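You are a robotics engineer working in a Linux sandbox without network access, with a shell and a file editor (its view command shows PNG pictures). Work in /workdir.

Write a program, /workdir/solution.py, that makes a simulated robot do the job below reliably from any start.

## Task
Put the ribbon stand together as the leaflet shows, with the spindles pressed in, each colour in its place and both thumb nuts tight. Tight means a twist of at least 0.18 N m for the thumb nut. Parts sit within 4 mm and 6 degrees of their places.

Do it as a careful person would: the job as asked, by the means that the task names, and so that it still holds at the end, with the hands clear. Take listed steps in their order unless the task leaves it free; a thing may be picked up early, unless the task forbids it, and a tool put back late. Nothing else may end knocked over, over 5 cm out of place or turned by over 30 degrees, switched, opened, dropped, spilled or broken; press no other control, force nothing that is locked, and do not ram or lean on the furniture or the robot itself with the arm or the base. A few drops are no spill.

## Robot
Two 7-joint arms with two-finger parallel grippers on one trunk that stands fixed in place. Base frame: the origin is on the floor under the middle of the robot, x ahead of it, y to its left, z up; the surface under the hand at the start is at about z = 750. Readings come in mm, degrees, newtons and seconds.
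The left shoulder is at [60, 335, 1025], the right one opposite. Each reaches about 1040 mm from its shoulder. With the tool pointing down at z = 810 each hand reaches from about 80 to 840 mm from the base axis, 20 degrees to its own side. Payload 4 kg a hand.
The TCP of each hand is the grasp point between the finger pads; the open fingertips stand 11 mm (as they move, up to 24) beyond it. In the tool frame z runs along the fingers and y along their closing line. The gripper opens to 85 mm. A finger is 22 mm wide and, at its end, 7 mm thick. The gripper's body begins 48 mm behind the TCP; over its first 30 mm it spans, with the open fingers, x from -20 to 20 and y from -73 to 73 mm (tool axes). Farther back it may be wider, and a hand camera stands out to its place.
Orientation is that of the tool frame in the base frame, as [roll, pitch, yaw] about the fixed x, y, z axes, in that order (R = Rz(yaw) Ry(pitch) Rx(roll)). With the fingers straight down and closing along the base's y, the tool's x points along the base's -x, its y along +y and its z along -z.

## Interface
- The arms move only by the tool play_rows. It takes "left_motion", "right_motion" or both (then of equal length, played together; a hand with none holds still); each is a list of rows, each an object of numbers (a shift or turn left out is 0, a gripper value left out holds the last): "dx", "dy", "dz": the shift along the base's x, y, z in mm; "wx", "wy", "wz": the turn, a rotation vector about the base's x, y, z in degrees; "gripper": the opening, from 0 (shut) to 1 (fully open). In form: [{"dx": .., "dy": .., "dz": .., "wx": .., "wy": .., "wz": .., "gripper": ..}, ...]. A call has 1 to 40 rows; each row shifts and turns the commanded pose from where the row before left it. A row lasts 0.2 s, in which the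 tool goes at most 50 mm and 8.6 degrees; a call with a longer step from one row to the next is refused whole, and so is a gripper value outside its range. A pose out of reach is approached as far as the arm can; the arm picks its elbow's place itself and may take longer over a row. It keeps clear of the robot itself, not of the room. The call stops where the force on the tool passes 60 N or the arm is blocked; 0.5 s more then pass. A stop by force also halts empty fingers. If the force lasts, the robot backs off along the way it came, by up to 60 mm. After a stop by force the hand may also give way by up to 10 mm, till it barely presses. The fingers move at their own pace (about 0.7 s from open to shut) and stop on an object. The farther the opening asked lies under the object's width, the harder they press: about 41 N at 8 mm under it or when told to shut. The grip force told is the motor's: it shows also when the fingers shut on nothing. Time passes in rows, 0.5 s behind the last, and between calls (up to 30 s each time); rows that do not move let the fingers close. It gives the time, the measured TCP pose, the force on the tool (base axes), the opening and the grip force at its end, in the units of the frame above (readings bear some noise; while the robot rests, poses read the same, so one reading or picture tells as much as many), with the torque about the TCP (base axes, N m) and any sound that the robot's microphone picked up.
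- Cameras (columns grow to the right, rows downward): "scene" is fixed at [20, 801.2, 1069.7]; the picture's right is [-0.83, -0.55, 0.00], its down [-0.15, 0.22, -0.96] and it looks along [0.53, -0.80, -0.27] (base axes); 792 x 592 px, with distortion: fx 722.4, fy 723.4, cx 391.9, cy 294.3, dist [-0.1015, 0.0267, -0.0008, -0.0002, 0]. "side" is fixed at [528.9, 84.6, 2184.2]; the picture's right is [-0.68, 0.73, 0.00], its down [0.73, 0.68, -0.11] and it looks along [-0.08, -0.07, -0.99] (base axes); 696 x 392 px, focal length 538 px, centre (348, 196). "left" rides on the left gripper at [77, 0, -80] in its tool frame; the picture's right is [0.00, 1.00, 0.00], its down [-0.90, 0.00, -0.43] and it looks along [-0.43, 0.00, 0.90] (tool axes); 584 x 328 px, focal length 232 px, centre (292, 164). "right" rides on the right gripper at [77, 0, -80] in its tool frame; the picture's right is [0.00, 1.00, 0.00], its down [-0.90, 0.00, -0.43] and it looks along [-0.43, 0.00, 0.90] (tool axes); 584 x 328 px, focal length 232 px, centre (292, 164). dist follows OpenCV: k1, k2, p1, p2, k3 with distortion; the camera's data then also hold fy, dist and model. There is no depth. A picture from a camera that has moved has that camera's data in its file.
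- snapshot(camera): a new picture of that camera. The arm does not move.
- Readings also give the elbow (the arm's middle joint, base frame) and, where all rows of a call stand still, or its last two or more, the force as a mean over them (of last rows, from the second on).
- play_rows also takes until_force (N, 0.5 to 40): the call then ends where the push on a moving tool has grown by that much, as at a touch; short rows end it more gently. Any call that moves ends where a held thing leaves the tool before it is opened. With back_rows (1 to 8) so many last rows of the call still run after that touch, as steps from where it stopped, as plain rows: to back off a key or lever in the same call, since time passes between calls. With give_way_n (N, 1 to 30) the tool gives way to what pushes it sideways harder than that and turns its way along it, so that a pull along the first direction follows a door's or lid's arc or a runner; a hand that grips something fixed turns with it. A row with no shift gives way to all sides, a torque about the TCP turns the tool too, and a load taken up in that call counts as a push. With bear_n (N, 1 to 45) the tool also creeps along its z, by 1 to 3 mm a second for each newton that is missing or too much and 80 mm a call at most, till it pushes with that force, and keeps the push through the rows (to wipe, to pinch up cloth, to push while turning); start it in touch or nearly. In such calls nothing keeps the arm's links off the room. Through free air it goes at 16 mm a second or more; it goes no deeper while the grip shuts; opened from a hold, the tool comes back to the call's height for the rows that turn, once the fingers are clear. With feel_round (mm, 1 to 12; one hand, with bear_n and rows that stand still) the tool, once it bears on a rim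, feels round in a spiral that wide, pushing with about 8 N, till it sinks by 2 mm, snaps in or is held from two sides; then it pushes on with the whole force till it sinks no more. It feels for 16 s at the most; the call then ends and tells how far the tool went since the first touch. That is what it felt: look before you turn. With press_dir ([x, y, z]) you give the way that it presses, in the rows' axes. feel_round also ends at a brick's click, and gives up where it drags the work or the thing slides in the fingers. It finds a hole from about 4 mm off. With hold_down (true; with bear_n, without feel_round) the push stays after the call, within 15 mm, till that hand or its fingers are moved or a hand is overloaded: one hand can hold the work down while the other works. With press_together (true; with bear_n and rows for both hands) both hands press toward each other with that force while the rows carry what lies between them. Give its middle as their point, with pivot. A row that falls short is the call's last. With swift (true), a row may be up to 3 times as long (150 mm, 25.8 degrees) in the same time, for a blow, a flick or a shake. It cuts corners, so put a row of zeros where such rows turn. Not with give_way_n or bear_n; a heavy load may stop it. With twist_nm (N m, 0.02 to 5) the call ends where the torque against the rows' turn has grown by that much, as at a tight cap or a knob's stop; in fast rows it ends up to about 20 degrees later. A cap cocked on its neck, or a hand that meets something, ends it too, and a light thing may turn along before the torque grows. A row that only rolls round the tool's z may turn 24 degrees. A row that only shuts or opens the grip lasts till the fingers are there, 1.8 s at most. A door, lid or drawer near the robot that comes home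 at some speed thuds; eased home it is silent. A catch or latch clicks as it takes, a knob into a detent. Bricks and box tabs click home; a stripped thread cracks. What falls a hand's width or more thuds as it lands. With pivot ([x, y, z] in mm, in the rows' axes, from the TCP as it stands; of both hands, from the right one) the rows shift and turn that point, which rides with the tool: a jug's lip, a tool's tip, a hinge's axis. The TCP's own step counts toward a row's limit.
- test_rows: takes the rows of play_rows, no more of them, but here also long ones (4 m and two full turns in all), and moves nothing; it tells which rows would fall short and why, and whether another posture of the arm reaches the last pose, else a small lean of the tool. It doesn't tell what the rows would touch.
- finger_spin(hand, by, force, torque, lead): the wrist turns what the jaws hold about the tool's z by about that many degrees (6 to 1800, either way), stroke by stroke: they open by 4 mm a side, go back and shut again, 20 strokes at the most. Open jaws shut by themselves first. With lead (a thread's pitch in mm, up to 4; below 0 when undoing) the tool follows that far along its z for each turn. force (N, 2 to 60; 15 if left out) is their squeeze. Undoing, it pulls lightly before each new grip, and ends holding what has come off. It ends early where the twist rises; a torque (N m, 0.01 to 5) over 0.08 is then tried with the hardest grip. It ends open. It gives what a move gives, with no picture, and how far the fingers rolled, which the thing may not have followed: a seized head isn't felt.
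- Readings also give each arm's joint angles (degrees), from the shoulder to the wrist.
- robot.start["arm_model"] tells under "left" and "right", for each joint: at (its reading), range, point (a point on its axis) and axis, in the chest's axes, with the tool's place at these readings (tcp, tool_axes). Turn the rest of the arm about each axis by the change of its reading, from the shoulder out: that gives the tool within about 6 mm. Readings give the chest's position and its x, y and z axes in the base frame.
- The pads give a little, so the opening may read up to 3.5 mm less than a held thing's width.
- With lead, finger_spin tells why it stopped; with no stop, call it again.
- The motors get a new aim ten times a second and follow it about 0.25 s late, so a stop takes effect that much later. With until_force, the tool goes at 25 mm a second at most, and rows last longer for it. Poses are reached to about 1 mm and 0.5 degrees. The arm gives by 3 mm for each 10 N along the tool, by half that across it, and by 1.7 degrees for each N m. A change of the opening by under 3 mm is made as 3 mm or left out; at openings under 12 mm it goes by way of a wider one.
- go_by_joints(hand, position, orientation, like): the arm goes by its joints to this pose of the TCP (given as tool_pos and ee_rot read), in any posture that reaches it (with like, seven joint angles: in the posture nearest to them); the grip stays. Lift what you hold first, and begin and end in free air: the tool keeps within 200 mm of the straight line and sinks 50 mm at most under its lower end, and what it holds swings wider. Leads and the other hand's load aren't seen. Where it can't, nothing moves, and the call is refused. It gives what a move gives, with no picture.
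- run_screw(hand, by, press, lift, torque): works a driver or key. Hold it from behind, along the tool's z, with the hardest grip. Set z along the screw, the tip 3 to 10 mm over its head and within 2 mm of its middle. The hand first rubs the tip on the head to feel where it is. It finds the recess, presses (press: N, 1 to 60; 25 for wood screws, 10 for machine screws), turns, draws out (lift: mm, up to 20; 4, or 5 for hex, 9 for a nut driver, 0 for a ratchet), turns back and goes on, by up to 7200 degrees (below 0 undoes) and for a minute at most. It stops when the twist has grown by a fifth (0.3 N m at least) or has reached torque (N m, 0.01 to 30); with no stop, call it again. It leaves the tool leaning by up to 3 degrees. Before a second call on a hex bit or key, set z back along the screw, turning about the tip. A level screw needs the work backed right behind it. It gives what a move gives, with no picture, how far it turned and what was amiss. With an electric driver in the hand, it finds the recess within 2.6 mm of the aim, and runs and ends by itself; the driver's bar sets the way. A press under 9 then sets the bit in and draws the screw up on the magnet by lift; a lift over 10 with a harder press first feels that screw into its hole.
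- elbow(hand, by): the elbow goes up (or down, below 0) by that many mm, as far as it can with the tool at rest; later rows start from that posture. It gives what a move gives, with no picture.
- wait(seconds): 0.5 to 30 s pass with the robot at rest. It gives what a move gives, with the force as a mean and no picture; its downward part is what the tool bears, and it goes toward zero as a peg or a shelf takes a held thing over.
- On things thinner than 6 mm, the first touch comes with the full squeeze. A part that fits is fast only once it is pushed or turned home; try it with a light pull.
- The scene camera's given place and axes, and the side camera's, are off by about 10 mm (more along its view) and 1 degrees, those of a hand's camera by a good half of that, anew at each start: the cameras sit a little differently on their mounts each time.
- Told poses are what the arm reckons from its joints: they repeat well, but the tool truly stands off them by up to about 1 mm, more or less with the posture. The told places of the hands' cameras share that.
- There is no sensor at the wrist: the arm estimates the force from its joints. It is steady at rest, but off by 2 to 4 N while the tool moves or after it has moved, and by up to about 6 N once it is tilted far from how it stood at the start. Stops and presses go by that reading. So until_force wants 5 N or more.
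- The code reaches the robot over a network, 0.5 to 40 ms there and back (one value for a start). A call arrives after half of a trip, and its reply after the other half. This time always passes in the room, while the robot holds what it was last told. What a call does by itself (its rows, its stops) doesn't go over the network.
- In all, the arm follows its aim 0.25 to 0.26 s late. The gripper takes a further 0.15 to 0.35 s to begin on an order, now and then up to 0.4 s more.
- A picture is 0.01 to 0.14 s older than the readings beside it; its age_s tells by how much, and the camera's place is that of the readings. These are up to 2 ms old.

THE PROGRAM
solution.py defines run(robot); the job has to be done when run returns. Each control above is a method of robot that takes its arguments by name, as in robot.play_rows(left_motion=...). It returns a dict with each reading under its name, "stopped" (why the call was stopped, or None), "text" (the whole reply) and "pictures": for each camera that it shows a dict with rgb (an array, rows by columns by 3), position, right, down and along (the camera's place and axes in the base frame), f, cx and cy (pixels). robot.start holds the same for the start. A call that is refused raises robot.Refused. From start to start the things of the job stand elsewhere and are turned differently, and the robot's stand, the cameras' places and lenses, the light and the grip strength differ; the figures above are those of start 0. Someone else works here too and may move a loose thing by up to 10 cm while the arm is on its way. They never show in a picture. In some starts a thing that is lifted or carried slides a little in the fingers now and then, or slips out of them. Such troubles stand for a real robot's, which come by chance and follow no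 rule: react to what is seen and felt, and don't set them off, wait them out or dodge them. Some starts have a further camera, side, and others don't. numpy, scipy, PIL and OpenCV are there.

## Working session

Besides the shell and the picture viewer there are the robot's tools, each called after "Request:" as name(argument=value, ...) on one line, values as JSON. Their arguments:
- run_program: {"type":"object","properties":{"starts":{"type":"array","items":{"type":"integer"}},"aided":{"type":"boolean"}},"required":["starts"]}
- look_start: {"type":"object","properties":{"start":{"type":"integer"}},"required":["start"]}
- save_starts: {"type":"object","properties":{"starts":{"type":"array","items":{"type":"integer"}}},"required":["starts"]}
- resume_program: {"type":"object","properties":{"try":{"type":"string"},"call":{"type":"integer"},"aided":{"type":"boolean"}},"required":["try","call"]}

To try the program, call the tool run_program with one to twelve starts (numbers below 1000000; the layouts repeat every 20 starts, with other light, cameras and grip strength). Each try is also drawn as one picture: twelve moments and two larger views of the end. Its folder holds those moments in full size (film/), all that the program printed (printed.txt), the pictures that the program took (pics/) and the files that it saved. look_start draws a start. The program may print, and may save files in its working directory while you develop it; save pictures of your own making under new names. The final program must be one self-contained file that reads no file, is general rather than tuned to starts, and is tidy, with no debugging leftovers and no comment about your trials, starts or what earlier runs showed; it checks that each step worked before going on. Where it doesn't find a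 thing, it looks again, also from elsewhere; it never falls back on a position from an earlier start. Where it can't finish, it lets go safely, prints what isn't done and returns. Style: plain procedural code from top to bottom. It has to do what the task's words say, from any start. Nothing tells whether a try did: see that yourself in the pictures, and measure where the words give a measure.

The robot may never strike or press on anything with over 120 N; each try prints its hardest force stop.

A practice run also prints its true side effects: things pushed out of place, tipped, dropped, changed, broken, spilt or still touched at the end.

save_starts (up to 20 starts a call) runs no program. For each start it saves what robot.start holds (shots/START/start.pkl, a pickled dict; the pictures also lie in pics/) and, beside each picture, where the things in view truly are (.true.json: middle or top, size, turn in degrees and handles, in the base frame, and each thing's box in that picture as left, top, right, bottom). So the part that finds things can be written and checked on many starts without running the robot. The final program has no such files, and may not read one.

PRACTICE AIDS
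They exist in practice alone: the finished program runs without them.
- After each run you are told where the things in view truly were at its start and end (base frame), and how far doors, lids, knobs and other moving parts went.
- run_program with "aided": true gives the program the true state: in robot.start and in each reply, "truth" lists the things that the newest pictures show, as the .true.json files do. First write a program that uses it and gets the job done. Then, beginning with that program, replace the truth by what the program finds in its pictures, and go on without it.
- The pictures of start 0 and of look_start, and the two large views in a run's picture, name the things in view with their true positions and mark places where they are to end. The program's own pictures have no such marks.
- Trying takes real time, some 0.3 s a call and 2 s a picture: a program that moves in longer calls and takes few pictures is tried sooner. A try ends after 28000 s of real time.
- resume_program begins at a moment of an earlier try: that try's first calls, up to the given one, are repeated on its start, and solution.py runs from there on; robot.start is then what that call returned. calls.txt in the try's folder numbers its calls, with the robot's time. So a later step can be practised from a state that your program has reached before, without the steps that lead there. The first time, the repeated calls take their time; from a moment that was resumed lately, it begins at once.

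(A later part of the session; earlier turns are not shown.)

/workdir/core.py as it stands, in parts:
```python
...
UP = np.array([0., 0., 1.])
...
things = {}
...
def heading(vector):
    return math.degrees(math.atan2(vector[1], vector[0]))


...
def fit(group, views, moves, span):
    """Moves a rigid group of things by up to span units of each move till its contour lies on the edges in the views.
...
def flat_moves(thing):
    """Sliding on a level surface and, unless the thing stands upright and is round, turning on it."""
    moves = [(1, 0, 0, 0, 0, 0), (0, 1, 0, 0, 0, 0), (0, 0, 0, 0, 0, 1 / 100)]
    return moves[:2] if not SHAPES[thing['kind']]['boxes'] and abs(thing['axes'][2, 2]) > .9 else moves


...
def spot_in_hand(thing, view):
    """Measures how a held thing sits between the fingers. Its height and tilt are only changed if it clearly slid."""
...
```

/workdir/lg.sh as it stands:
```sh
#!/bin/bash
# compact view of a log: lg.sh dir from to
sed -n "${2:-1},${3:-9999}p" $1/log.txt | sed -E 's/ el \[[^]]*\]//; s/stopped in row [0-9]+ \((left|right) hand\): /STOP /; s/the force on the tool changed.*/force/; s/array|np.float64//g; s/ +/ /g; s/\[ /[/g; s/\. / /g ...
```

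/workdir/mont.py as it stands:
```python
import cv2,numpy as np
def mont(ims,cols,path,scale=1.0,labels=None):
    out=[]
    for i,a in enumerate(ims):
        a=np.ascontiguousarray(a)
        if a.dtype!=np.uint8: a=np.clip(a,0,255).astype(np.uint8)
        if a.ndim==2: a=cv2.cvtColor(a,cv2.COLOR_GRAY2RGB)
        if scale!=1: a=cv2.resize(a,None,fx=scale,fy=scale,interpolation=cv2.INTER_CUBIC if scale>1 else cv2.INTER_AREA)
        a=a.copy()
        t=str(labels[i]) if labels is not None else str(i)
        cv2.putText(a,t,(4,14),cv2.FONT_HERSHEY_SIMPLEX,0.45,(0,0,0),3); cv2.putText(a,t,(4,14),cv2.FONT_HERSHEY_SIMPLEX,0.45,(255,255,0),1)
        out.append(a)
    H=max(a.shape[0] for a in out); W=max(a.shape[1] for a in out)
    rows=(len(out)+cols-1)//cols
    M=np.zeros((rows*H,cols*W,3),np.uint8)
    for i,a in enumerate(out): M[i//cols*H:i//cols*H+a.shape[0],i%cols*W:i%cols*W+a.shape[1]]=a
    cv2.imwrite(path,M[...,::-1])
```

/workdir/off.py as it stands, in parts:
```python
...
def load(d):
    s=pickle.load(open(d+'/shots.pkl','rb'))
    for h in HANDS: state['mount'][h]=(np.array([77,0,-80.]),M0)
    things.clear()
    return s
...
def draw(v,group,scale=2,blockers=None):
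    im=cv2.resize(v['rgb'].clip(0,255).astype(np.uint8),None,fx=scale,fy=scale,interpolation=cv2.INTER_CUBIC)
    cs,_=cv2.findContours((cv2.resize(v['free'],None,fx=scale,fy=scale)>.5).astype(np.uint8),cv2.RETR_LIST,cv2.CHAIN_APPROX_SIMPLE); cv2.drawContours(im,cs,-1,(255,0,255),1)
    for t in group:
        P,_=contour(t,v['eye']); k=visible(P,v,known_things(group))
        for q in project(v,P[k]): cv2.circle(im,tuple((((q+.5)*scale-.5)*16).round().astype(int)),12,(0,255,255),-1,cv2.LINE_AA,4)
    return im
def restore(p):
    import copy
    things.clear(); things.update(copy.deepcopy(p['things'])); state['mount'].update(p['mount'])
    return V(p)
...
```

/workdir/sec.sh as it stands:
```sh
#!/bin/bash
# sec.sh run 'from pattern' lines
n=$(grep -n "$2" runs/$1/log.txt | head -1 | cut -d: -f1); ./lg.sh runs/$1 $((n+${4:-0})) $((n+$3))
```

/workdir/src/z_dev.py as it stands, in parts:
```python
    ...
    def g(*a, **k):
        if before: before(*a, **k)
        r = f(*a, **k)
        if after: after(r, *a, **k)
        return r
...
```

```bash
cd /workdir && W=200 ./sec.sh 015_start69 "PLAN guide" 90 63 | grep -v "look "; for s in 61 62; do echo == $s; W=200 ./sec.sh 015_start$s "SEATED guide" 60 | grep -v -E "look |move " | head -24; done
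```

```text
 493.4 fingers l 36 -> 36.3 Tz 0.07 
 494.5 move l [582.3 100.4 929 -89.3 -0.3 -0.1] err [-0.5 0.2 0.5 0 0 0 ] F [0.3, -0.2, -1.3] o 36.3 
 494.5 PLACE bar placed True
 495.8 move l [581.2 138.5 944 -89.3 -0.3 0 ] err [-0.2 0.2 -0.4 -0 0 0 ] F [0.0, 0.2, -1.9] o 85.2 
 495.8 stand True [564.1 101.7 750 ] -0.04 q0.49 n576 vs truth [-0.9 1.7 0.5] tilt 0
 498.3 move l [553.7 125 944 -39.3 -0.3 0 ] err [0.1 0 -0.8 -0.2 -0.1 0.2] F [0.2, -1.1, 0.5] o 85.2 
 498.3 stand True [564.2 101.4 750 ] 0.01 q0.45 n706 vs truth [-0.8 1.4 0.5] tilt 0
 498.3 SEATED bar False q0.36 n170 vs truth [0.2 1.4 -11 ] tilt 5
 498.3 SEARCH bar
 500.3 move l [561.6 142.2 960 -64.1 15 0 ] err [0.7 0.4 0.7 0.1 0.3 -0.1] F [-0.6, -2.3, -1.1] o 85.2 
 503.2 move l [538.5 88.2 960 15.9 15 0 ] err [0.7 0.2 -0.2 0.1 -0.1 -0.1] F [-0.6, -0.8, -2.9] o 85.2 
 503.2 spot bar True [580.3 99.3 865 ] q0.49 q0.49 n420 vs truth [-1.7 -0.7 -11 ] tilt 5
 503.2 PLAN bar {'hand': 'left', 'offset': 0, 'lean': 0, 'take': ([580.3, 99.3, 892.6, -88.6, 0 , 0 ]), 'leave': ([582.2, 101.4, 892.6, -90 , 0 , 0 ]), 'drop': (10.00000000000001), 'cost': (3.35621827
 507.1 move l [579.4 135 934 -88.6 0 0 ] err [0.1 -0.8 -0.2 -0.1 0.1 0.1] F [0.2, -2.6, -1.0] o 64.5 
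 507.1 spot bar True [743.4 133.8 750 ] q0.46 q0.44 n195 vs truth [161.4 33.8 -126 ] tilt 5
 507.1 TAKE bar loose
 507.1 PLAN bar {'hand': 'left', 'offset': 0, 'lean': 15, 'take': ([743 , 138.6, 778.2, -86 , 15 , 0 ]), 'leave': ([582.2, 106.3, 893.2, -90 , 15 , 0 ]), 'drop': (0.0), 'cost': (5.495908804980739)}
 510.0 move l [735 180.2 934 -86 15 0 ] err [0 -0.1 -0.7 0.1 -0.1 -0.2] F [0.0, -1.8, 0.1] o 64.5 
 510.0 spot bar False [743.4 133.8 750 ] q0.46 q0.41 n238 vs truth [161.4 33.8 -126 ] tilt 5
 510.0 TAKE bar lost
 510.0 SEARCH bar
 512.4 move l [717.4 171.5 960 -56.4 15 0 ] err [0.1 -0.6 0 0 -0.1 0 ] F [0.2, -0.5, -1.6] o 85.2 
== 61
 477.4 SEATED guide True q0.70 n199 vs truth [-4.7 -1.2 -7.5] tilt 4
 477.4 PLAN bar {'hand': 'right', 'offset': 0, 'lean': 0, 'take': ([375.1, 49.9, 777.6, 90 , 0 , 0 ]), 'leave': ([567.2, 31.2, 892.6, 16.4, 0 , 0 ]), 'drop': (0.0), 'cost': (4.183676360053251)}
 480.6 spot bar True [374.2 50.4 750 ] q0.92 q0.92 n203 vs truth [-0.8 0.4 0 ] tilt 0
 483.0 spot bar True [374.3 50.5 750 ] q0.87 q0.87 n178 vs truth [-0.7 0.5 0 ] tilt 0
 487.8 TAKE bar loose
 487.8 PLAN bar {'hand': 'left', 'offset': 0, 'lean': 0, 'take': ([374.3, 50.5, 777.6, -90.1, 0 , 0 ]), 'leave': ([567.2, 31.2, 892.6, 16.4, 0 , 0 ]), 'drop': (0.0), 'cost': (4.662444786432893)}
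 496.6 spot bar True [375.5 49.3 750 ] q0.95 q0.95 n201 vs truth [0.5 -0.7 0 ] tilt 0
 498.9 spot bar True [374.7 49.1 750 ] q0.90 q0.90 n161 vs truth [-0.3 -0.9 0 ] tilt 0
 503.8 TAKE bar loose
 503.8 PLAN bar {'hand': 'right', 'offset': 0, 'lean': 0, 'take': ([374.7, 49.1, 777.6, 89.9, 0 , 0 ]), 'leave': ([567.2, 31.2, 892.6, 16.4, 0 , 0 ]), 'drop': (0.0), 'cost': (7.181628046344737)}
 512.5 spot bar True [374.6 50.3 750 ] q0.92 q0.92 n203 vs truth [-0.4 0.3 0 ] tilt 0
 514.9 spot bar True [374.4 50.7 750 ] q0.85 q0.85 n178 vs truth [-0.6 0.7 0 ] tilt 0
 519.8 TAKE bar loose
 519.8 PLAN bar {'hand': 'left', 'offset': 0, 'lean': 0, 'take': ([374.4, 50.7, 777.6, -90 , 0 , 0 ]), 'leave': ([567.2, 31.2, 892.6, 16.4, 0 , 0 ]), 'drop': (0.0), 'cost': (7.662150836940002)}
 528.5 spot bar True [375.4 49.4 750 ] q0.95 q0.95 n201 vs truth [0.4 -0.6 0 ] tilt 0
 530.9 spot bar True [374.6 49.8 750 ] q0.87 q0.87 n161 vs truth [-0.4 -0.2 0 ] tilt 0
 535.9 TAKE bar loose
 535.9 PLAN bar {'hand': 'left', 'offset': 0, 'lean': 24, 'take': ([374.6, 57.4, 778.5, -90.2, 24 , 0 ]), 'leave': ([560 , 29.1, 893.5, 16.4, 24 , 0 ]), 'drop': (0.0), 'cost': (8.164278216039785)}
 537.7 spot bar True [374.7 50 750 ] q0.95 q0.95 n232 vs truth [-0.3 0 0 ] tilt 0
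 540.4 spot bar True [374.3 48.8 750 ] q0.90 q0.90 n126 vs truth [-0.7 -1.2 0 ] tilt 0
 545.1 TAKE bar loose
 545.1 PLAN bar {'hand': 'right', 'offset': 0, 'lean': 0, 'take': ([374.3, 48.8, 777.6, 89.9, 0 , 0 ]), 'leave': ([567.2, 31.2, 892.6, 16.4, 0 , 0 ]), 'drop': (0.0), 'cost': (10.182035662611629)}
== 62
 602.9 SEATED guide True q0.76 n197 vs truth [-0.3 -5.9 -7.5] tilt 4
 602.9 PLAN bar {'hand': 'right', 'offset': 0, 'lean': 0, 'take': ([363.8, 60.4, 777.6, 95.6, 0 , 0 ]), 'leave': ([532.7, 50.2, 892.6, 90.2, 0 , 0 ]), 'drop': (0.0), 'cost': (0.9825428915460467)}
 604.7 spot bar True [363.3 60.3 750 ] q0.92 q0.92 n201 vs truth [-0.7 0.3 0 ] tilt 0
 607.1 spot bar True [363.6 60.1 750 ] q0.93 q0.93 n152 vs truth [-0.4 0.1 0 ] tilt 0
 611.4 fingers r 0 -> 27.9 Tz -0.11 
 612.7 TAKE bar held
 617.1 inhand bar True shift [0.4 0 -0 ] tilt 0.1 q0.68 n90 vs truth [-0.2 0.4 0.4] tilt 0
 617.1 stand True [513.3 54.7 750 ] 1.21 q0.52 n264 vs truth [-1.7 4.7 0.5] tilt 0
 618.8 inhand bar True shift [-0 -0 0.] tilt 0.1 q0.73 n89 vs truth [0.1 0.1 -0.3] tilt 0
 618.8 stand True [512.2 55.6 750 ] 1.25 q0.51 n266 vs truth [-2.8 5.6 0.5] tilt 0
 640.8 bear r 9 {'feel_round': 3} None [526.8 56.5 913.7 91.6 -0.3 -0.3] the right tool went since the first touch: [-3.7, 0.2, -0.3]
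 641.7 PLACE bar held True
 642.6 PLACE bar held True
 643.3 PLACE bar held True
 644.0 PLACE bar held True
 644.8 PLACE bar held True
 645.5 PLACE bar held True
 646.2 PLACE bar held True
 646.9 PLACE bar held True
 647.7 PLACE bar held True
 648.4 PLACE bar held True
 654.3 fingers r 44 -> 44.5 Tz 0.09 
```

```bash
cd /workdir && for s in 73 76; do echo == $s; W=260 ./lg.sh runs/015_start$s | grep -v -E "look |move " | tail -16; done; W=200 ./lg.sh runs/015_start76 | tail -32 | head -24
```

```text
== 73
 98.1 TAKE spindle 1 held
 102.9 inhand spindle 1 True shift [-0.2 -0.3 -0.1] tilt 0.1 q0.63 n25 vs truth [0 1.1 0 ] tilt 0
 102.9 stand True [685.8 37.4 750 ] -102.15 q0.77 n118 vs truth [0.8 0.4 0.5] tilt 0
 105.3 inhand spindle 1 True shift [0 -0 0.] tilt 0.1 q0.65 n25 vs truth [-0.1 1.4 0.7] tilt 0
 105.3 stand False [685.8 37.4 750 ] -102.15 q0.38 n250 vs truth [0.8 0.4 0.5] tilt 0
 108.0 PLACE spindle 1 held False
 109.0 PLACE spindle 1 held False
 109.9 PLACE spindle 1 held False
 110.8 PLACE spindle 1 held False
 111.7 PLACE spindle 1 held False
 112.7 PLACE spindle 1 held False
 113.4 PLACE spindle 1 held False
 114.1 PLACE spindle 1 held False
 114.8 PLACE spindle 1 held False
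 115.5 PLACE spindle 1 held False
 124.0 fingers l 28 -> 27.6 Tz 0.31 
== 76
 247.3 spot red True [529.5 -303.2 754 ] q0.92 q0.92 n120 vs truth [-0.5 -0.2 0.5] tilt 0
 252.0 fingers l 0 -> 54.1 Tz -0.07 
 253.3 TAKE red held
 259.2 inhand red True shift [-0.1 0.3 -0 ] tilt 0.1 q0.82 n101 vs truth [-0.5 -0.7 -0.2] tilt 0
 259.2 stand False [664.6 100.1 750 ] 0.15 q0.23 n642 vs truth [-0.4 0.1 0.5] tilt 0
 261.3 PLACE red held True
 262.3 PLACE red held True
 263.3 PLACE red held True
 264.3 PLACE red held True
 265.3 PLACE red held True
 266.3 PLACE red held True
 267.0 PLACE red held True
 267.8 PLACE red held True
 268.6 PLACE red held True
 269.4 PLACE red held True
 277.1 fingers l 72 -> 72.0 Tz -0.03 
 253.3 move l [526.2 -299.8 802.6 -45.6 24 0 ] err [-0.4 -0.1 0.4 -0 0 -0.3] F [0.1, 0.5, -0.5] o 54.1 
 253.3 TAKE red held
 255.1 move l [526 -299.8 927 -45.6 24 -0.1] err [-0.2 -0.1 -0.2 -0 0 -0.2] F [-0.4, 0.4, -0.9] o 54.1 
 259.2 move l [678.8 179.1 926 42.3 24 -0.3] err [0.1 -0.6 0.3 -0.1 0.1 0.1] F [0.2, -0.3, 0.5] o 54.1 
 259.2 look 37 l line_up
 259.2 inhand red True shift [-0.1 0.3 -0 ] tilt 0.1 q0.82 n101 vs truth [-0.5 -0.7 -0.2] tilt 0
 259.2 stand False [664.6 100.1 750 ] 0.15 q0.23 n642 vs truth [-0.4 0.1 0.5] tilt 0
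 261.3 move l [678.9 178.9 929 42.3 24 -0.3] err [0.2 -0.6 -0.6 -0.1 0.1 0.1] F [0.4, -0.1, -1.1] o 54.1 
 261.3 PLACE red held True
 262.3 move l [679 178.6 929 42.2 24.1 -0.2] err [0.2 -0.3 -0.2 -0 0 0 ] F [0.4, -0.1, -1.1] o 54.1 
 262.3 PLACE red held True
 263.3 move l [679.1 178.5 929 42.2 24.1 -0.2] err [0.1 -0.2 -0.3 -0 0 0 ] F [0.5, -0.1, -1.0] o 54.1 
 263.3 PLACE red held True
 264.3 move l [679.1 178.4 929 42.2 24.1 -0.2] err [0.1 -0.1 -0.3 -0 0 0 ] F [0.4, -0.1, -1.1] o 54.1 
 264.3 PLACE red held True
 265.3 move l [679.1 178.4 929 42.2 24.1 -0.2] err [0.1 -0.1 -0.3 -0 0 0 ] F [0.4, -0.1, -1.1] o 54.1 
 265.3 PLACE red held True
 266.3 move l [679.2 178.3 929 42.2 24.1 -0.2] err [0 -0.2 0.9 -0 0 0 ] F [-0.2, 0.4, -1.4] o 54.1 
 266.3 PLACE red held True
 267.0 move l [679.2 178.2 929.4 42.2 24.1 -0.2] err [0 -0.1 0.4 -0 0 0 ] F [-0.1, 0.4, -1.4] o 54.1 
 267.0 PLACE red held True
 267.8 move l [679.2 178.2 929.5 42.2 24.1 -0.2] err [0 -0.1 0.2 -0 0 0 ] F [-0.1, 0.3, -1.4] o 54.1 
 267.8 PLACE red held True
 268.6 move l [679.2 178.2 929.6 42.2 24.1 -0.2] err [0 -0.1 0.2 -0 0 0 ] F [-0.1, 0.3, -1.4] o 54.1 
```

```bash
cd /workdir && cat > t36.py <<'E'
from off import *
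import core
ims=[]
for d,i in (('runs/015_start73',21),('runs/015_start76',37)):
    s=load(d); v=restore(s[i]); held=[t for t in things.values() if t['state']=='held'][0]; spot_in_hand(held,v)
    st=things['stand']; g=[st]+[t for t in things.values() if t['state']=='placed']
    ims.append(draw(v,g,1.6))
    print(d,st['at'],fit(g,[v],flat_moves(st)+[(0,0,.5,0,0,0)],4),st['at'],heading(st['axes'][:,0]))
    ims.append(draw(v,g,1.6))
mont(ims,2,'v/m.png')
E
python t36.py; W=200 ./sec.sh 015_start61 "PLAN bar" 12 | grep -v look
```

```text
runs/015_start73 [685.84  37.4  750.  ] (0.7882063854277587, 95) [685.3   37.27 750.94] -101.96658976307123
runs/015_start76 [664.57 100.11 750.  ] (0.8679493830374874, 92) [665.11  99.52 749.71] 0.14116741231200947
 477.4 PLAN bar {'hand': 'right', 'offset': 0, 'lean': 0, 'take': ([375.1, 49.9, 777.6, 90 , 0 , 0 ]), 'leave': ([567.2, 31.2, 892.6, 16.4, 0 , 0 ]), 'drop': (0.0), 'cost': (4.183676360053251)}
 480.6 move r [375.5 57.2 934 90 0 0 ] err [0.1 0.2 0.1 0.1 -0.2 -0.2] F [0.3, -0.6, -0.5] o 64.4 
 480.6 spot bar True [374.2 50.4 750 ] q0.92 q0.92 n203 vs truth [-0.8 0.4 0 ] tilt 0
 483.0 move r [374.2 50.4 804 90 0 0 ] err [0.4 -0.4 -0.2 -0.1 -0 0.2] F [0.5, 0.3, -0.5] o 44.5 
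 483.0 spot bar True [374.3 50.5 750 ] q0.87 q0.87 n178 vs truth [-0.7 0.5 0 ] tilt 0
 483.9 move r [374.3 50.5 798 89.9 0 0 ] err [0.3 -0.1 0.2 -0 -0 0.2] F [0.2, 0.1, 0.0] o 44.5 
 485.5 move r [374.3 50.5 777.6 89.9 0 0 ] err [0.1 0.3 8.6 -0 -0 -0.1] F [0.3, -0.1, 0.4] o 44.5 8 STOP force
 487.8 move r [374.4 50.8 929 89.9 0 -0.1] err [-0.4 -0.3 0.1 0 0.1 0 ] F [0.6, -0.4, -0.5] o 44.5 
 487.8 TAKE bar loose
 487.8 PLAN bar {'hand': 'left', 'offset': 0, 'lean': 0, 'take': ([374.3, 50.5, 777.6, -90.1, 0 , 0 ]), 'leave': ([567.2, 31.2, 892.6, 16.4, 0 , 0 ]), 'drop': (0.0), 'cost': (4.662444786432893)}
 492.2 move r [400 -430 944 -45 0 0.] err [-0.1 -0.9 0.4 -0.4 -0.2 0.3] F [-0.7, -1.2, -0.6] o 44.5 
```

View /workdir/v/m.png

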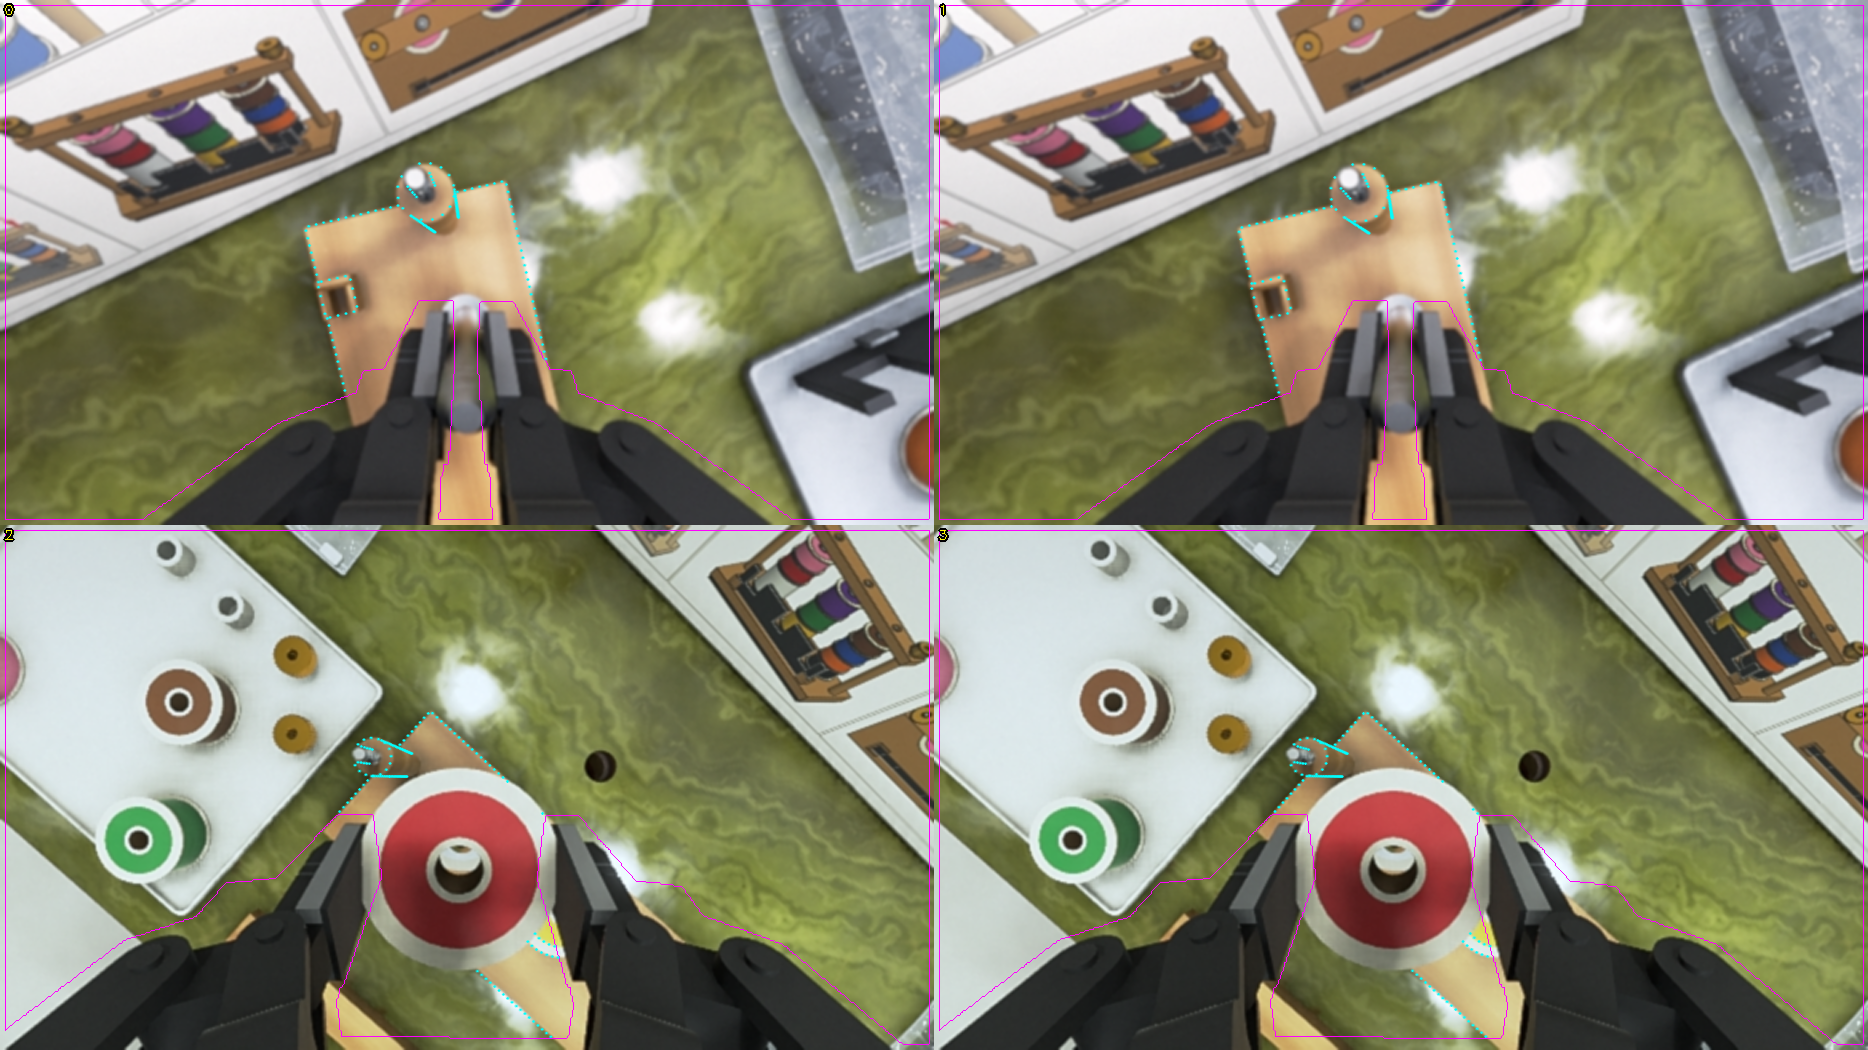

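```bash
cd /workdir && W=200 ./sec.sh 015_start61 "PLAN bar" 150 | grep -E " 8 |PLAN" | cut -c1-150; grep -n "stand " runs/015_start61/log.txt | tail -1; for s in 64 68 72; do echo == $s; W=230 ./sec.sh 015_start$s "PLAN nut 1" 400 | grep -E "spin|TIGHT|TWIST|PLACE|SEATED|bear"; done
```

```text
 477.4 PLAN bar {'hand': 'right', 'offset': 0, 'lean': 0, 'take': ([375.1, 49.9, 777.6, 90 , 0 , 0 ]), 'leave': ([567.2, 31.2, 892.6, 16.4, 0 , 0 ]), 
 485.5 move r [374.3 50.5 777.6 89.9 0 0 ] err [0.1 0.3 8.6 -0 -0 -0.1] F [0.3, -0.1, 0.4] o 44.5 8 STOP force
 487.8 PLAN bar {'hand': 'left', 'offset': 0, 'lean': 0, 'take': ([374.3, 50.5, 777.6, -90.1, 0 , 0 ]), 'leave': ([567.2, 31.2, 892.6, 16.4, 0 , 0 ]),
 501.4 move l [374.7 49.1 777.6 -90.1 0 0 ] err [-0 -0.4 9.9 -0.1 -0.2 0.2] F [1.9, 1.4, 3.6] o 44.5 8 STOP force
 503.8 PLAN bar {'hand': 'right', 'offset': 0, 'lean': 0, 'take': ([374.7, 49.1, 777.6, 89.9, 0 , 0 ]), 'leave': ([567.2, 31.2, 892.6, 16.4, 0 , 0 ]),
 517.5 move r [374.4 50.7 777.6 90 0 0 ] err [0 0.4 8.6 0 -0.1 0 ] F [0.0, 0.6, -0.2] o 44.5 8 STOP force
 519.8 PLAN bar {'hand': 'left', 'offset': 0, 'lean': 0, 'take': ([374.4, 50.7, 777.6, -90 , 0 , 0 ]), 'leave': ([567.2, 31.2, 892.6, 16.4, 0 , 0 ]), 
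 533.3 move l [374.6 49.8 777.6 -90.2 0 0 ] err [0.7 0.6 10.2 0.3 0.1 0 ] F [-1.3, 0.8, 2.7] o 44.5 8 STOP force
 535.9 PLAN bar {'hand': 'left', 'offset': 0, 'lean': 24, 'take': ([374.6, 57.4, 778.5, -90.2, 24 , 0 ]), 'leave': ([560 , 29.1, 893.5, 16.4, 24 , 0 ]
 542.7 move l [374.3 56.4 778.5 -90.1 24 0 ] err [0.2 -0.4 10.3 -0.1 -0 0.2] F [-0.4, 2.1, 4.2] o 44.5 8 STOP force
 545.1 PLAN bar {'hand': 'right', 'offset': 0, 'lean': 0, 'take': ([374.3, 48.8, 777.6, 89.9, 0 , 0 ]), 'leave': ([567.2, 31.2, 892.6, 16.4, 0 , 0 ]),
 559.4 move r [374.2 51.2 777.6 89.9 0 0 ] err [-0.5 -0.4 8.3 0.1 -0 -0.3] F [-0.3, 0.0, -1.0] o 44.5 8 STOP force
 561.7 PLAN bar {'hand': 'left', 'offset': 0, 'lean': 0, 'take': ([374.2, 51.2, 777.6, -90.1, 0 , 0 ]), 'leave': ([567.2, 31.2, 892.6, 16.4, 0 , 0 ]),
 575.3 move l [374.7 49.2 777.6 -90.2 0 0 ] err [0.4 -0.2 9.9 0.2 0.1 0.1] F [0.9, 2.5, 2.6] o 44.5 8 STOP force
 577.6 PLAN bar {'hand': 'left', 'offset': 0, 'lean': 24, 'take': ([374.8, 56.7, 778.5, -90.2, 24 , 0 ]), 'leave': ([560 , 29.1, 893.5, 16.4, 24 , 0 ]
 584.5 move l [374.4 56.6 778.5 -90.1 24 0 ] err [0.4 -0.1 10.6 -0.2 -0.4 -0.2] F [-1.6, 1.7, 3.8] o 44.5 8 STOP force
 586.6 PLAN bar {'hand': 'right', 'offset': 0, 'lean': 0, 'take': ([374.3, 49 , 777.6, 89.9, 0 , 0 ]), 'leave': ([567.2, 31.2, 892.6, 16.4, 0 , 0 ]), 
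 600.9 move r [374.2 50.8 777.6 90 0 0 ] err [0.3 0.5 8.4 -0 -0 -0.2] F [0.3, 0.2, -0.2] o 44.5 8 STOP force
 603.2 PLAN bar {'hand': 'left', 'offset': 0, 'lean': 0, 'take': ([374.2, 50.8, 777.6, -90 , 0 , 0 ]), 'leave': ([567.2, 31.2, 892.6, 16.4, 0 , 0 ]), 
 616.9 move l [374.8 49.1 777.6 -90.2 0 0 ] err [0.7 0.8 9.8 0.3 -0.2 0 ] F [-0.6, 1.2, 1.9] o 44.5 8 STOP force
436:  477.4  stand True [562.1  48.5 750. ] -73.64 q0.67 n895 vs truth [0.1 0.5 0.5] tilt 0
== 64
 515.4 PLACE nut 1 placed False
 516.8 SEATED nut 1 True q0.54 n39 
 703.0 spin False [409.6 143.5 909.1 -189.3 -0.7 0.6] fingers rolled: 491.0 strokes: 5 stopped: the twist at the wrist rose to the torque asked for
 705.3 TIGHT nut 1 False
 725.5 spin False [408.5 143.7 909.7 -40.6 -0.1 0 ] fingers rolled: 11.0 strokes: 2 stopped: the twist at the wrist rose to the torque asked for
 727.8 TIGHT nut 1 False
 748.7 PLACE nut 2 placed False
 750.0 SEATED nut 2 True q0.63 n39 
 943.4 spin True [672.9 146.5 907.7 -44 0.8 0.5] fingers rolled: 553.0 strokes: 6 stopped: the twist at the wrist rose to the torque asked for
 945.7 TIGHT nut 2 True
== 68
 508.3 PLACE nut 1 placed False
 509.7 SEATED nut 1 True q0.61 n39 
 704.6 spin True [633.2 231.7 907.2 -38.4 0.4 0.4] fingers rolled: 553.0 strokes: 6 stopped: the twist at the wrist rose to the torque asked for
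 706.9 TIGHT nut 1 True
 729.3 PLACE nut 2 placed False
 730.6 SEATED nut 2 True q0.67 n39 
 930.8 spin False [632.9 -32.1 907.7 9.7 -1.1 -0.1] fingers rolled: 553.0 strokes: 6 stopped: the twist at the wrist rose to the torque asked for
 933.1 TIGHT nut 2 False
 949.8 spin False [632.6 -32.2 908.5 15 0.4 -0 ] fingers rolled: 2.0 strokes: 2 stopped: the twist at the wrist rose to the torque asked for
 952.1 TIGHT nut 2 False
== 72
 480.5 PLACE nut 1 placed False
 481.8 SEATED nut 1 True q0.64 n39 
 676.3 spin False [683.4 280.3 908.2 -34.8 0.7 0.9] fingers rolled: 553.0 strokes: 6 stopped: the twist at the wrist rose to the torque asked for
 678.6 TIGHT nut 1 False
 694.7 spin False [684.4 280.4 909.3 -7.6 -0.2 -0.1] fingers rolled: 1.0 strokes: 2 stopped: the twist at the wrist rose to the torque asked for
 697.0 TIGHT nut 1 False
 725.4 PLACE nut 2 placed False
 727.2 SEATED nut 2 True q0.67 n39 
 748.8 TWISTS [-0.05, -0.03, -0.11, -0.14, -0.04, -0.06, -0.07, -0.07, 0.01, 0.01, 0.08, 0.04, 0.0, 0.02, 0.05, 0.11, 0.04, 0.1, 0.23, 0.23] 0.018 42.2
 769.5 TWISTS [-0.14, 0.02, -0.15, 0.03, 0.09, 0.01, 0.01, -0.02, 0.11, -0.01, 0.12, -0.03, 0.09, 0.08, 0.21, 0.17, 0.16, 0.23, 0.26, 0.35] 0.079 25.5
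 791.4 TWISTS [-0.05, 0.06, -0.09, -0.07, -0.1, 0.11, -0.09, 0.0, -0.12, -0.03, -0.02, -0.06, 0.07, 0.13, 0.16, 0.17, 0.18, 0.1, 0.24, 0.16] 0.038 25.5
 935.0 TWISTS [-0.11, -0.02, -0.17, -0.18, -0.02, -0.1, -0.18, -0.14, -0.11, 0.04, 0.12, 0.08, 0.0, 0.14, 0.08, 0.17, 0.19, 0.21, 0.23, 0.3] 0.027 25.5
 956.8 TWISTS [-0.04, 0.0, -0.05, 0.02, -0.13, -0.03, 0.1, -0.08, -0.16, -0.06, -0.2, -0.05, -0.07, 0.08, 0.12, 0.09, 0.12, 0.09, 0.28, 0.21] 0.012 25.2
 979.0 TWISTS [-0.19, -0.16, -0.1, -0.09, -0.11, -0.09, -0.15, -0.04, -0.07, 0.08, 0.08, 0.07, 0.05, 0.08, 0.09, 0.18, 0.16, 0.17, 0.34, 0.22] 0.026 25.5
 1001.7 TWISTS [-0.07, -0.09, -0.07, -0.02, 0.06, -0.01, 0.12, 0.1, 0.0, 0.19, 0.06, -0.08, -0.1, 0.17, 0.07, 0.15, 0.27, 0.2, 0.13, 0.16] 0.062 24.8
 1023.4 TWISTS [0.32, 0.14, 0.16, 0.29, 0.19, 0.3, 0.23, 0.0, 0.05, 0.21, 0.19, 0.25, 0.26, 0.18, 0.2, 0.09, 0.36, 0.08, 0.28, 0.39] 0.208 25.2
 1027.0 TIGHT nut 2 True
```

```bash
cd /workdir && W=230 ./sec.sh 015_start71 "PLAN nut 1" 600 | grep -E "spin|TIGHT|TWIST|PLACE|SEATED|bear| stand"
```

```text
 549.2 stand True [678.2 13.4 750 ] -87.04 q0.72 n230 vs truth [0.2 0.4 0.5] tilt 0
 550.8 stand True [678.2 13.4 750 ] -87.06 q0.72 n227 vs truth [0.2 0.4 0.5] tilt 0
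 555.5 PLACE nut 1 placed False
 556.8 stand True [678.2 13.6 750 ] -86.93 q0.73 n502 vs truth [0.2 0.6 0.5] tilt 0
 559.3 stand True [678.6 13.4 750 ] -86.82 q0.71 n453 vs truth [0.6 0.4 0.5] tilt 0
 559.3 SEATED nut 1 True q0.83 n39 
 567.1 stand True [678.6 13.2 750 ] -87.0 q0.69 n211 vs truth [0.6 0.2 0.5] tilt 0
 579.2 TWISTS [0.05, -0.08, -0.03, -0.09, 0.05, -0.05, 0.08, 0.02, 0.1, 0.13, 0.16] 0.031 42.4
 591.4 TWISTS [-0.12, 0.24, 0.02, 0.01, 0.16, 0.04, 0.11, 0.42, 0.19, 0.15, 0.29] 0.137 25.9
 606.9 TWISTS [-0.02, -0.09, -0.07, 0.08, 0.18, 0.21, 0.23, 0.09, 0.32, 0.21, 0.13] 0.115 25.3
 809.7 TWISTS [0.11, 0.09, 0.03, -0.01, 0.13, 0.1, 0.39, 0.35, 0.27, 0.28, 0.12] 0.169 25.3
 823.0 TWISTS [-0.11, 0.03, -0.01, -0.03, 0.17, 0.24, 0.05, 0.19, 0.37, 0.36, 0.15] 0.128 25.3
 831.0 TIGHT nut 1 False
 832.1 stand True [677.5 13.7 750 ] -87.07 q0.63 n189 vs truth [-0.5 -1.3 0.5] tilt 0
 844.9 TWISTS [-0.2, -0.15, -0.04, -0.07, 0.17, 0.1, 0.03, 0.12, 0.05, 0.09, 0.25, 0.31] 0.055 41.9
 858.5 TWISTS [-0.03, -0.12, 0.12, 0.02, 0.01, -0.03, 0.27, 0.28, 0.41, 0.5, 0.58, 0.39] 0.2 25.3
 874.3 TWISTS [0.06, -0.02, 0.14, 0.4, 0.11, 0.45, 0.56, 0.26, 0.22, 0.62, 0.31, 0.35] 0.288 25.9
 877.4 TIGHT nut 1 True
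 892.6 stand True [677.3 13.8 750 ] -87.44 q0.56 n408 vs truth [-0.7 -0.2 0.5] tilt 0
 894.1 stand True [677.3 13.9 750 ] -87.43 q0.56 n408 vs truth [-0.7 -0.1 0.5] tilt 0
 898.8 PLACE nut 2 placed False
 900.1 stand True [677.7 14.2 750 ] -87.62 q0.59 n323 vs truth [-0.3 0.2 0.5] tilt 0
 900.1 SEATED nut 2 True q0.58 n39 
 906.9 stand True [678 13.5 750 ] -87.97 q0.64 n366 vs truth [-0 -0.5 0.5] tilt 0
 1100.0 spin True [546.6 -9 906.4 -1.2 0.7 0.3] fingers rolled: 553.0 strokes: 6 stopped: the twist at the wrist rose to the torque asked for
 1102.4 TIGHT nut 2 True
```

```bash
cd /workdir && W=170 ./sec.sh 015_start72 "PLAN nut 2" 600 | grep -E " stand|inhand|fingers|TIGHT" | awk 'NR<16'; W=170 ./sec.sh 015_start72 "PLAN nut 2" 600 | tail -26;  echo; W=170 ./lg.sh runs/015_start71 | awk '$1>822 && $1<835'
```

```text
 713.2 fingers l 0 -> 25.5 Tz 0.09 
 719.5 inhand nut 2 True shift [-0 -0 -0.] tilt 0.0 q0.00 n0 
 719.5 stand True [665.6 148.8 750 ] -0.24 q0.73 n563 vs truth [0.6 -1.2 0.5] tilt 0
 720.7 inhand nut 2 True shift [0 0 0.] tilt 0.0 q0.66 n29 
 720.7 stand True [665.8 148.3 750 ] -0.28 q0.71 n553 vs truth [0.8 -1.7 0.5] tilt 0
 724.5 fingers l 34 -> 34.8 Tz 0.03 
 727.2 stand True [666 148.3 750 ] -0.35 q0.67 n759 vs truth [1 -1.7 0.5] tilt 0
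 730.0 stand True [665.9 148.6 750 ] -0.34 q0.66 n670 vs truth [0.9 -1.4 0.5] tilt 0
 755.3 fingers l 0 -> 25.5 Tz -0.11 
 771.1 fingers l 36 -> 35.5 Tz 0.32 
 777.1 fingers l 0 -> 25.5 Tz 0.01 
 793.7 fingers l 36 -> 36.3 Tz 0.13 
 799.5 fingers l 0 -> 25.2 Tz -0.21 
 806.2 fingers l 36 -> 36.3 Tz 0.16 
 812.4 fingers l 0 -> 25.5 Tz -0.1 
 1009.8 move l [678.5 12.6 905.6 40.4 20 0 ] err [-0.6 10.4 5.4 0.9 0.4 0.9] F [-9.9, 14.4, 11.2] o 25.2 
 1010.7 move l [678 13.2 905.6 32.9 20 0 ] err [2.8 0.7 4.3 -0.1 0.5 0 ] F [-7.0, 16.7, 14.8] o 25.2 
 1011.4 move l [677.6 13.9 905.6 25.4 20 0 ] err [2.2 1.5 4 0.2 0.4 -0.3] F [-1.7, 16.8, 17.3] o 25.2 
 1012.2 move l [677.3 14.6 905.6 17.9 20 0 ] err [1.9 2 0.6 0.2 0.4 0.1] F [-5.1, 20.8, 21.1] o 25.2 
 1012.9 move l [677.1 15.4 905.6 10.4 20 0 ] err [1.5 3 0.3 -0 -0 0.4] F [-2.9, 20.0, 20.8] o 25.2 
 1013.6 move l [677 16.2 905.6 2.9 20 0 ] err [1.7 3.8 0.2 0.3 -0.3 0.2] F [-3.1, 22.3, 18.3] o 25.2 
 1014.3 move l [677 17 905.6 -4.6 20 0 ] err [1.8 2.8 -0.2 -0.1 -0.2 0.7] F [-3.0, 27.1, 18.6] o 25.2 
 1015.0 move l [677.1 17.8 905.6 -12.1 20 0 ] err [1.1 -4.9 -1.1 -0.5 0.4 -0.1] F [3.1, 20.2, 14.0] o 25.2 
 1015.7 move l [677.4 18.5 905.6 -19.6 20 0 ] err [1.3 -4 -0.9 -0.2 0.1 -0.3] F [6.0, 12.9, 11.6] o 25.2 
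 1016.4 move l [677.7 19.3 905.6 -27.1 20 0 ] err [1.3 -3.3 -1.1 0.1 0 -0.2] F [11.1, 7.9, 8.1] o 25.2 
 1017.1 move l [678.1 19.9 905.6 -34.6 20 0 ] err [1.7 -2.6 -1 0.1 0.1 0 ] F [12.0, 6.4, 7.2] o 25.2 
 1017.8 move l [678.6 20.6 905.6 -42.1 20 0 ] err [1.2 -1.8 -0.3 -0 -0.1 0.4] F [12.8, 4.6, 8.0] o 25.2 
 1018.5 move l [679.1 21.1 905.6 -49.6 20 0 ] err [-1.5 -2.5 -1.4 -0.2 -0.2 0.2] F [11.2, 4.0, 7.2] o 25.2 
 1019.2 move l [679.8 21.6 905.6 -57.1 20 0 ] err [-1 -1.9 -1.5 -0 -0.3 0.1] F [9.7, 4.4, 8.2] o 25.2 
 1019.9 move l [680.5 22 905.6 -64.6 20 0 ] err [-1.6 -1.8 -1.5 -0.4 -0.5 0 ] F [8.7, 4.2, 6.6] o 25.2 
 1020.6 move l [681.2 22.3 905.6 -72.1 20 0 ] err [-1.1 -1.6 -1.3 -0.3 -0.3 0.1] F [11.6, 3.1, 5.0] o 25.2 
 1021.3 move l [682 22.5 905.6 -79.6 20 0 ] err [-1.4 -1.6 -1.5 -0.2 -0.3 0.1] F [8.3, 3.1, 6.8] o 25.2 
 1022.0 move l [682.8 22.6 905.6 -87.1 20 0 ] err [-3.1 -2 -1.5 0.2 -0.5 -0.1] F [7.4, 3.4, 6.8] o 25.2 
 1022.7 move l [683.6 22.5 905.6 -94.6 20 0 ] err [-2.1 -1.9 -1.5 -0.2 -0.5 -0.1] F [7.1, -0.1, 4.5] o 25.2 
 1023.4 move l [684.3 22.4 905.6 -102.1 20 0 ] err [-1.7 -2 -1.5 -0.1 -0.3 0 ] F [8.4, -1.6, 4.2] o 25.2 
 1023.4 TWISTS [0.32, 0.14, 0.16, 0.29, 0.19, 0.3, 0.23, 0.0, 0.05, 0.21, 0.19, 0.25, 0.26, 0.18, 0.2, 0.09, 0.36, 0.08, 0.28, 0.39] 0.208 25.2
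 1025.0 fingers l 36 -> 36.3 Tz 0.23 
 1025.9 fingers l 42 -> 42.5 Tz 0.24 
 1027.0 move l [683.6 21.6 939 -102.1 19.9 0 ] err [-6.6 -1.2 -6.4 -0.3 -0.3 -0.8] F [-0.5, 1.7, 1.3] o 42.5 
 1027.0 TIGHT nut 2 True
 1031.7 move l [400 430 944 45 0 0.] err [-0.5 0.9 -0.2 -0.1 0.1 -0.4] F [0.6, 0.3, 1.0] o 42.5 

 822.3 move l [805.9 10.4 905.6 -56.6 34 0 ] err [-0.1 -0.7 0.9 -0 0.1 -0.3] F [-8.6, 2.5, 4.5] o 25.3 
 823.0 move l [807 11 905.6 -63.9 34 0 ] err [-0.2 -0.7 0.9 0.3 0.1 -0.3] F [-5.4, 2.3, 6.6] o 25.3 
 823.0 TWISTS [-0.11, 0.03, -0.01, -0.03, 0.17, 0.24, 0.05, 0.19, 0.37, 0.36, 0.15] 0.128 25.3
 824.5 fingers l 36 -> 36.5 Tz 0.19 
 827.6 move l [801.9 -0.6 905.3 16.1 34 0 ] err [0 0.6 -5 -0.1 0 0.2] F [-3.8, 2.1, 0.2] o 36.5 
 828.8 fingers l 0 -> 29.1 Tz -0.02 
 829.9 fingers l 42 -> 41.9 Tz -0.07 
 831.0 move l [801.9 0 939 16 34 0.2] err [0.4 -0.9 0.5 -0.1 -0.1 0.1] F [-2.3, 1.4, -1.0] o 41.9 
 831.0 TIGHT nut 1 False
 832.1 move l [802.1 -1.5 940.3 21.1 34 0 ] err [0.4 -0.3 -0.4 -0 -0.1 -0.1] F [-3.1, 1.4, -0.3] o 41.9 
 832.1 look 92 l tighten
 832.1 stand True [677.5 13.7 750 ] -87.07 q0.63 n189 vs truth [-0.5 -1.3 0.5] tilt 0
 833.2 move l [801 -1.1 920.3 21.1 34 0 ] err [0.1 -0.1 0.4 -0 -0.1 -0.1] F [0.0, 1.3, -0.2] o 41.9 
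 834.7 move l [801 -1.1 905.3 21.1 34 0 ] err [0.6 -0.3 -0 -0 -0.1 -0.1] F [-1.7, 0.8, 0.0] o 41.9 8 
```

```bash
cd /workdir && cat > t37.py <<'E'
from off import *
s=load('runs/015_start61'); ims=[]
idx=[i for i,p in enumerate(s) if p['tag']=='take' and p['clock']>478][:4]
for i in idx:
    v=restore(s[i]); ims.append(draw(v,[things['bar']],1.6))
print([(t['name'],t['at']) for t in things.values() if t['kind']=='nut'])
mont(ims,2,'v/m.png')
E
python t37.py
```

```text
[('nut 1', array([495.25, 254.45, 754.  ])), ('nut 2', array([535.39, 289.42, 754.  ]))]
```

View /workdir/v/m.png

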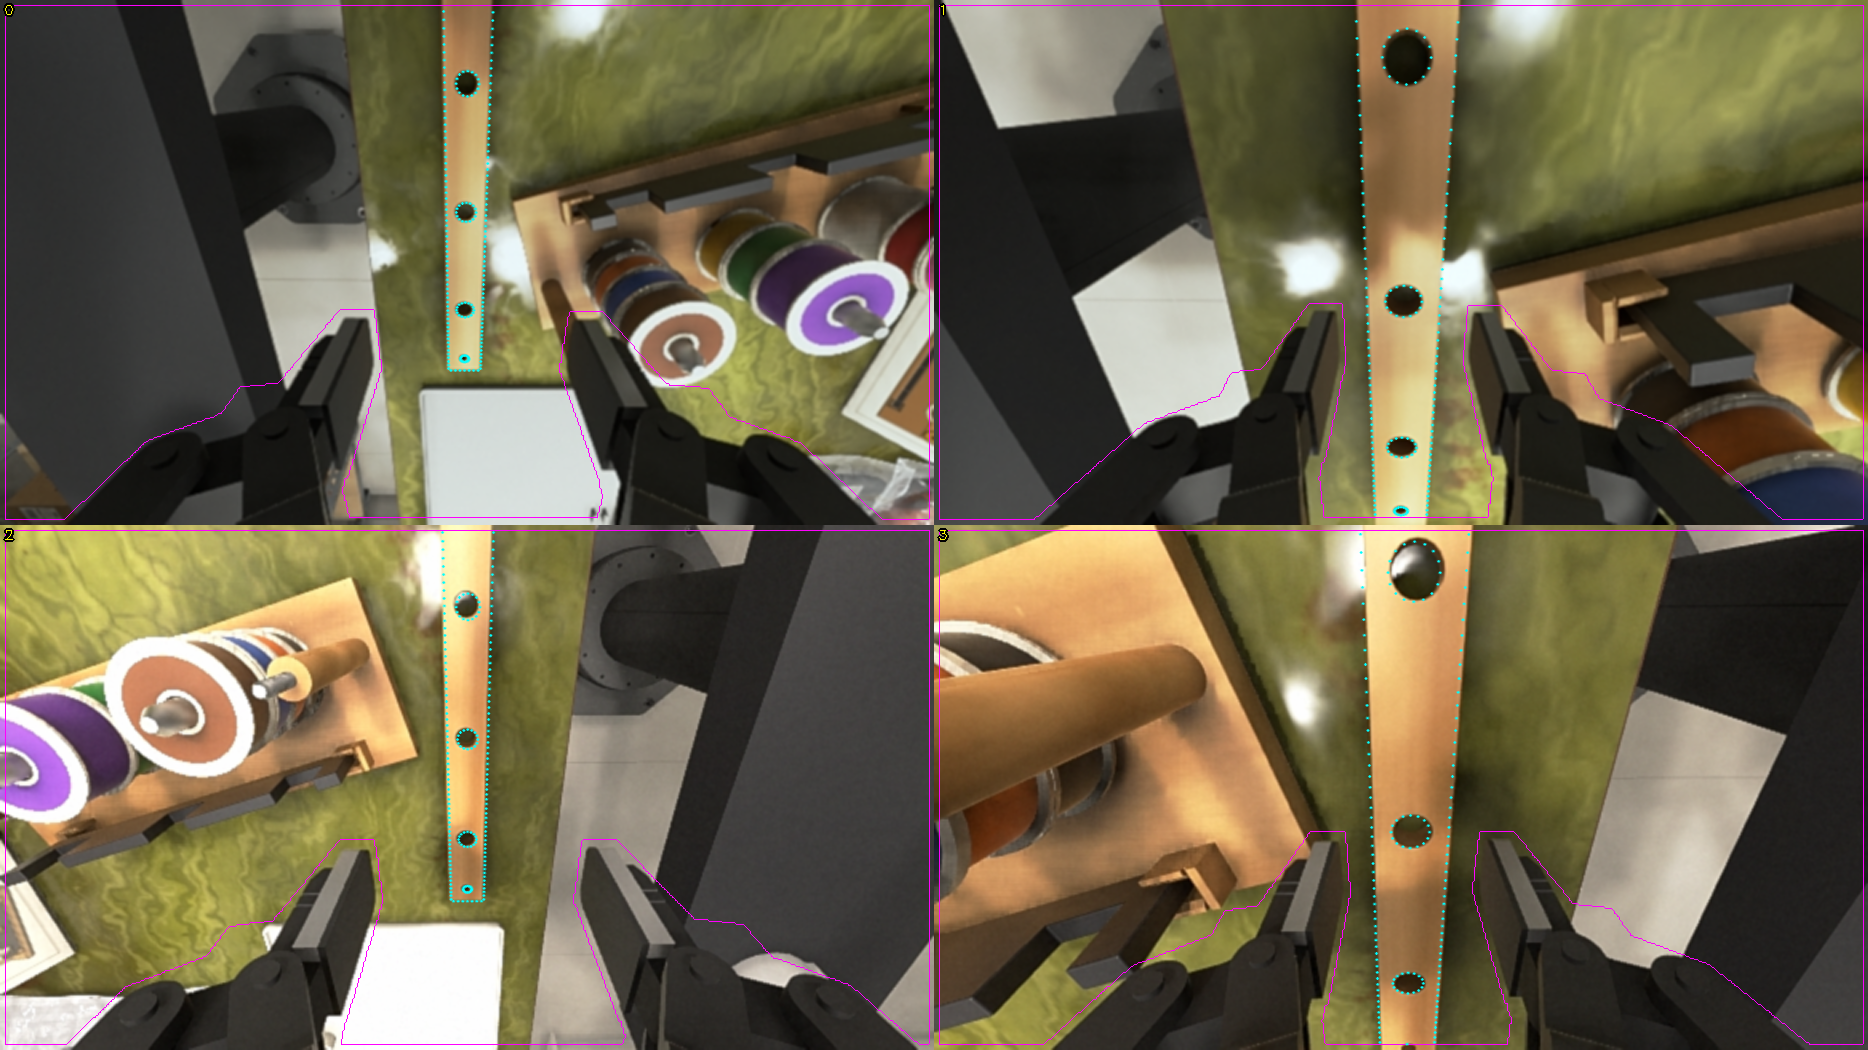

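```bash
cd /workdir && cat > t38.py <<'E'
from off import *
ims=[]
for d in ('runs/015_start65','runs/015_start66'):
    s=load(d)
    idx=[i for i,p in enumerate(s) if p['things']['brown']['state']=='placed' and p['things']['guide']['state']!='placed' and p['tag'] in('take','line_up')]
    for i in idx[1:4]:
        v=restore(s[i]); g=things['guide']
        t=[t for t in s[i]['truth'] if 'guide' in t['name']][0]; g['at']=np.array(t['centre'])-20*UP
        ims.append(draw(dict(v,rgb=255*(v['rgb']/255)**.6),[g],2.6)[:,450:1070])
mont(ims,3,'v/m.png')
E
python t38.py
```

```text
(no output)
```

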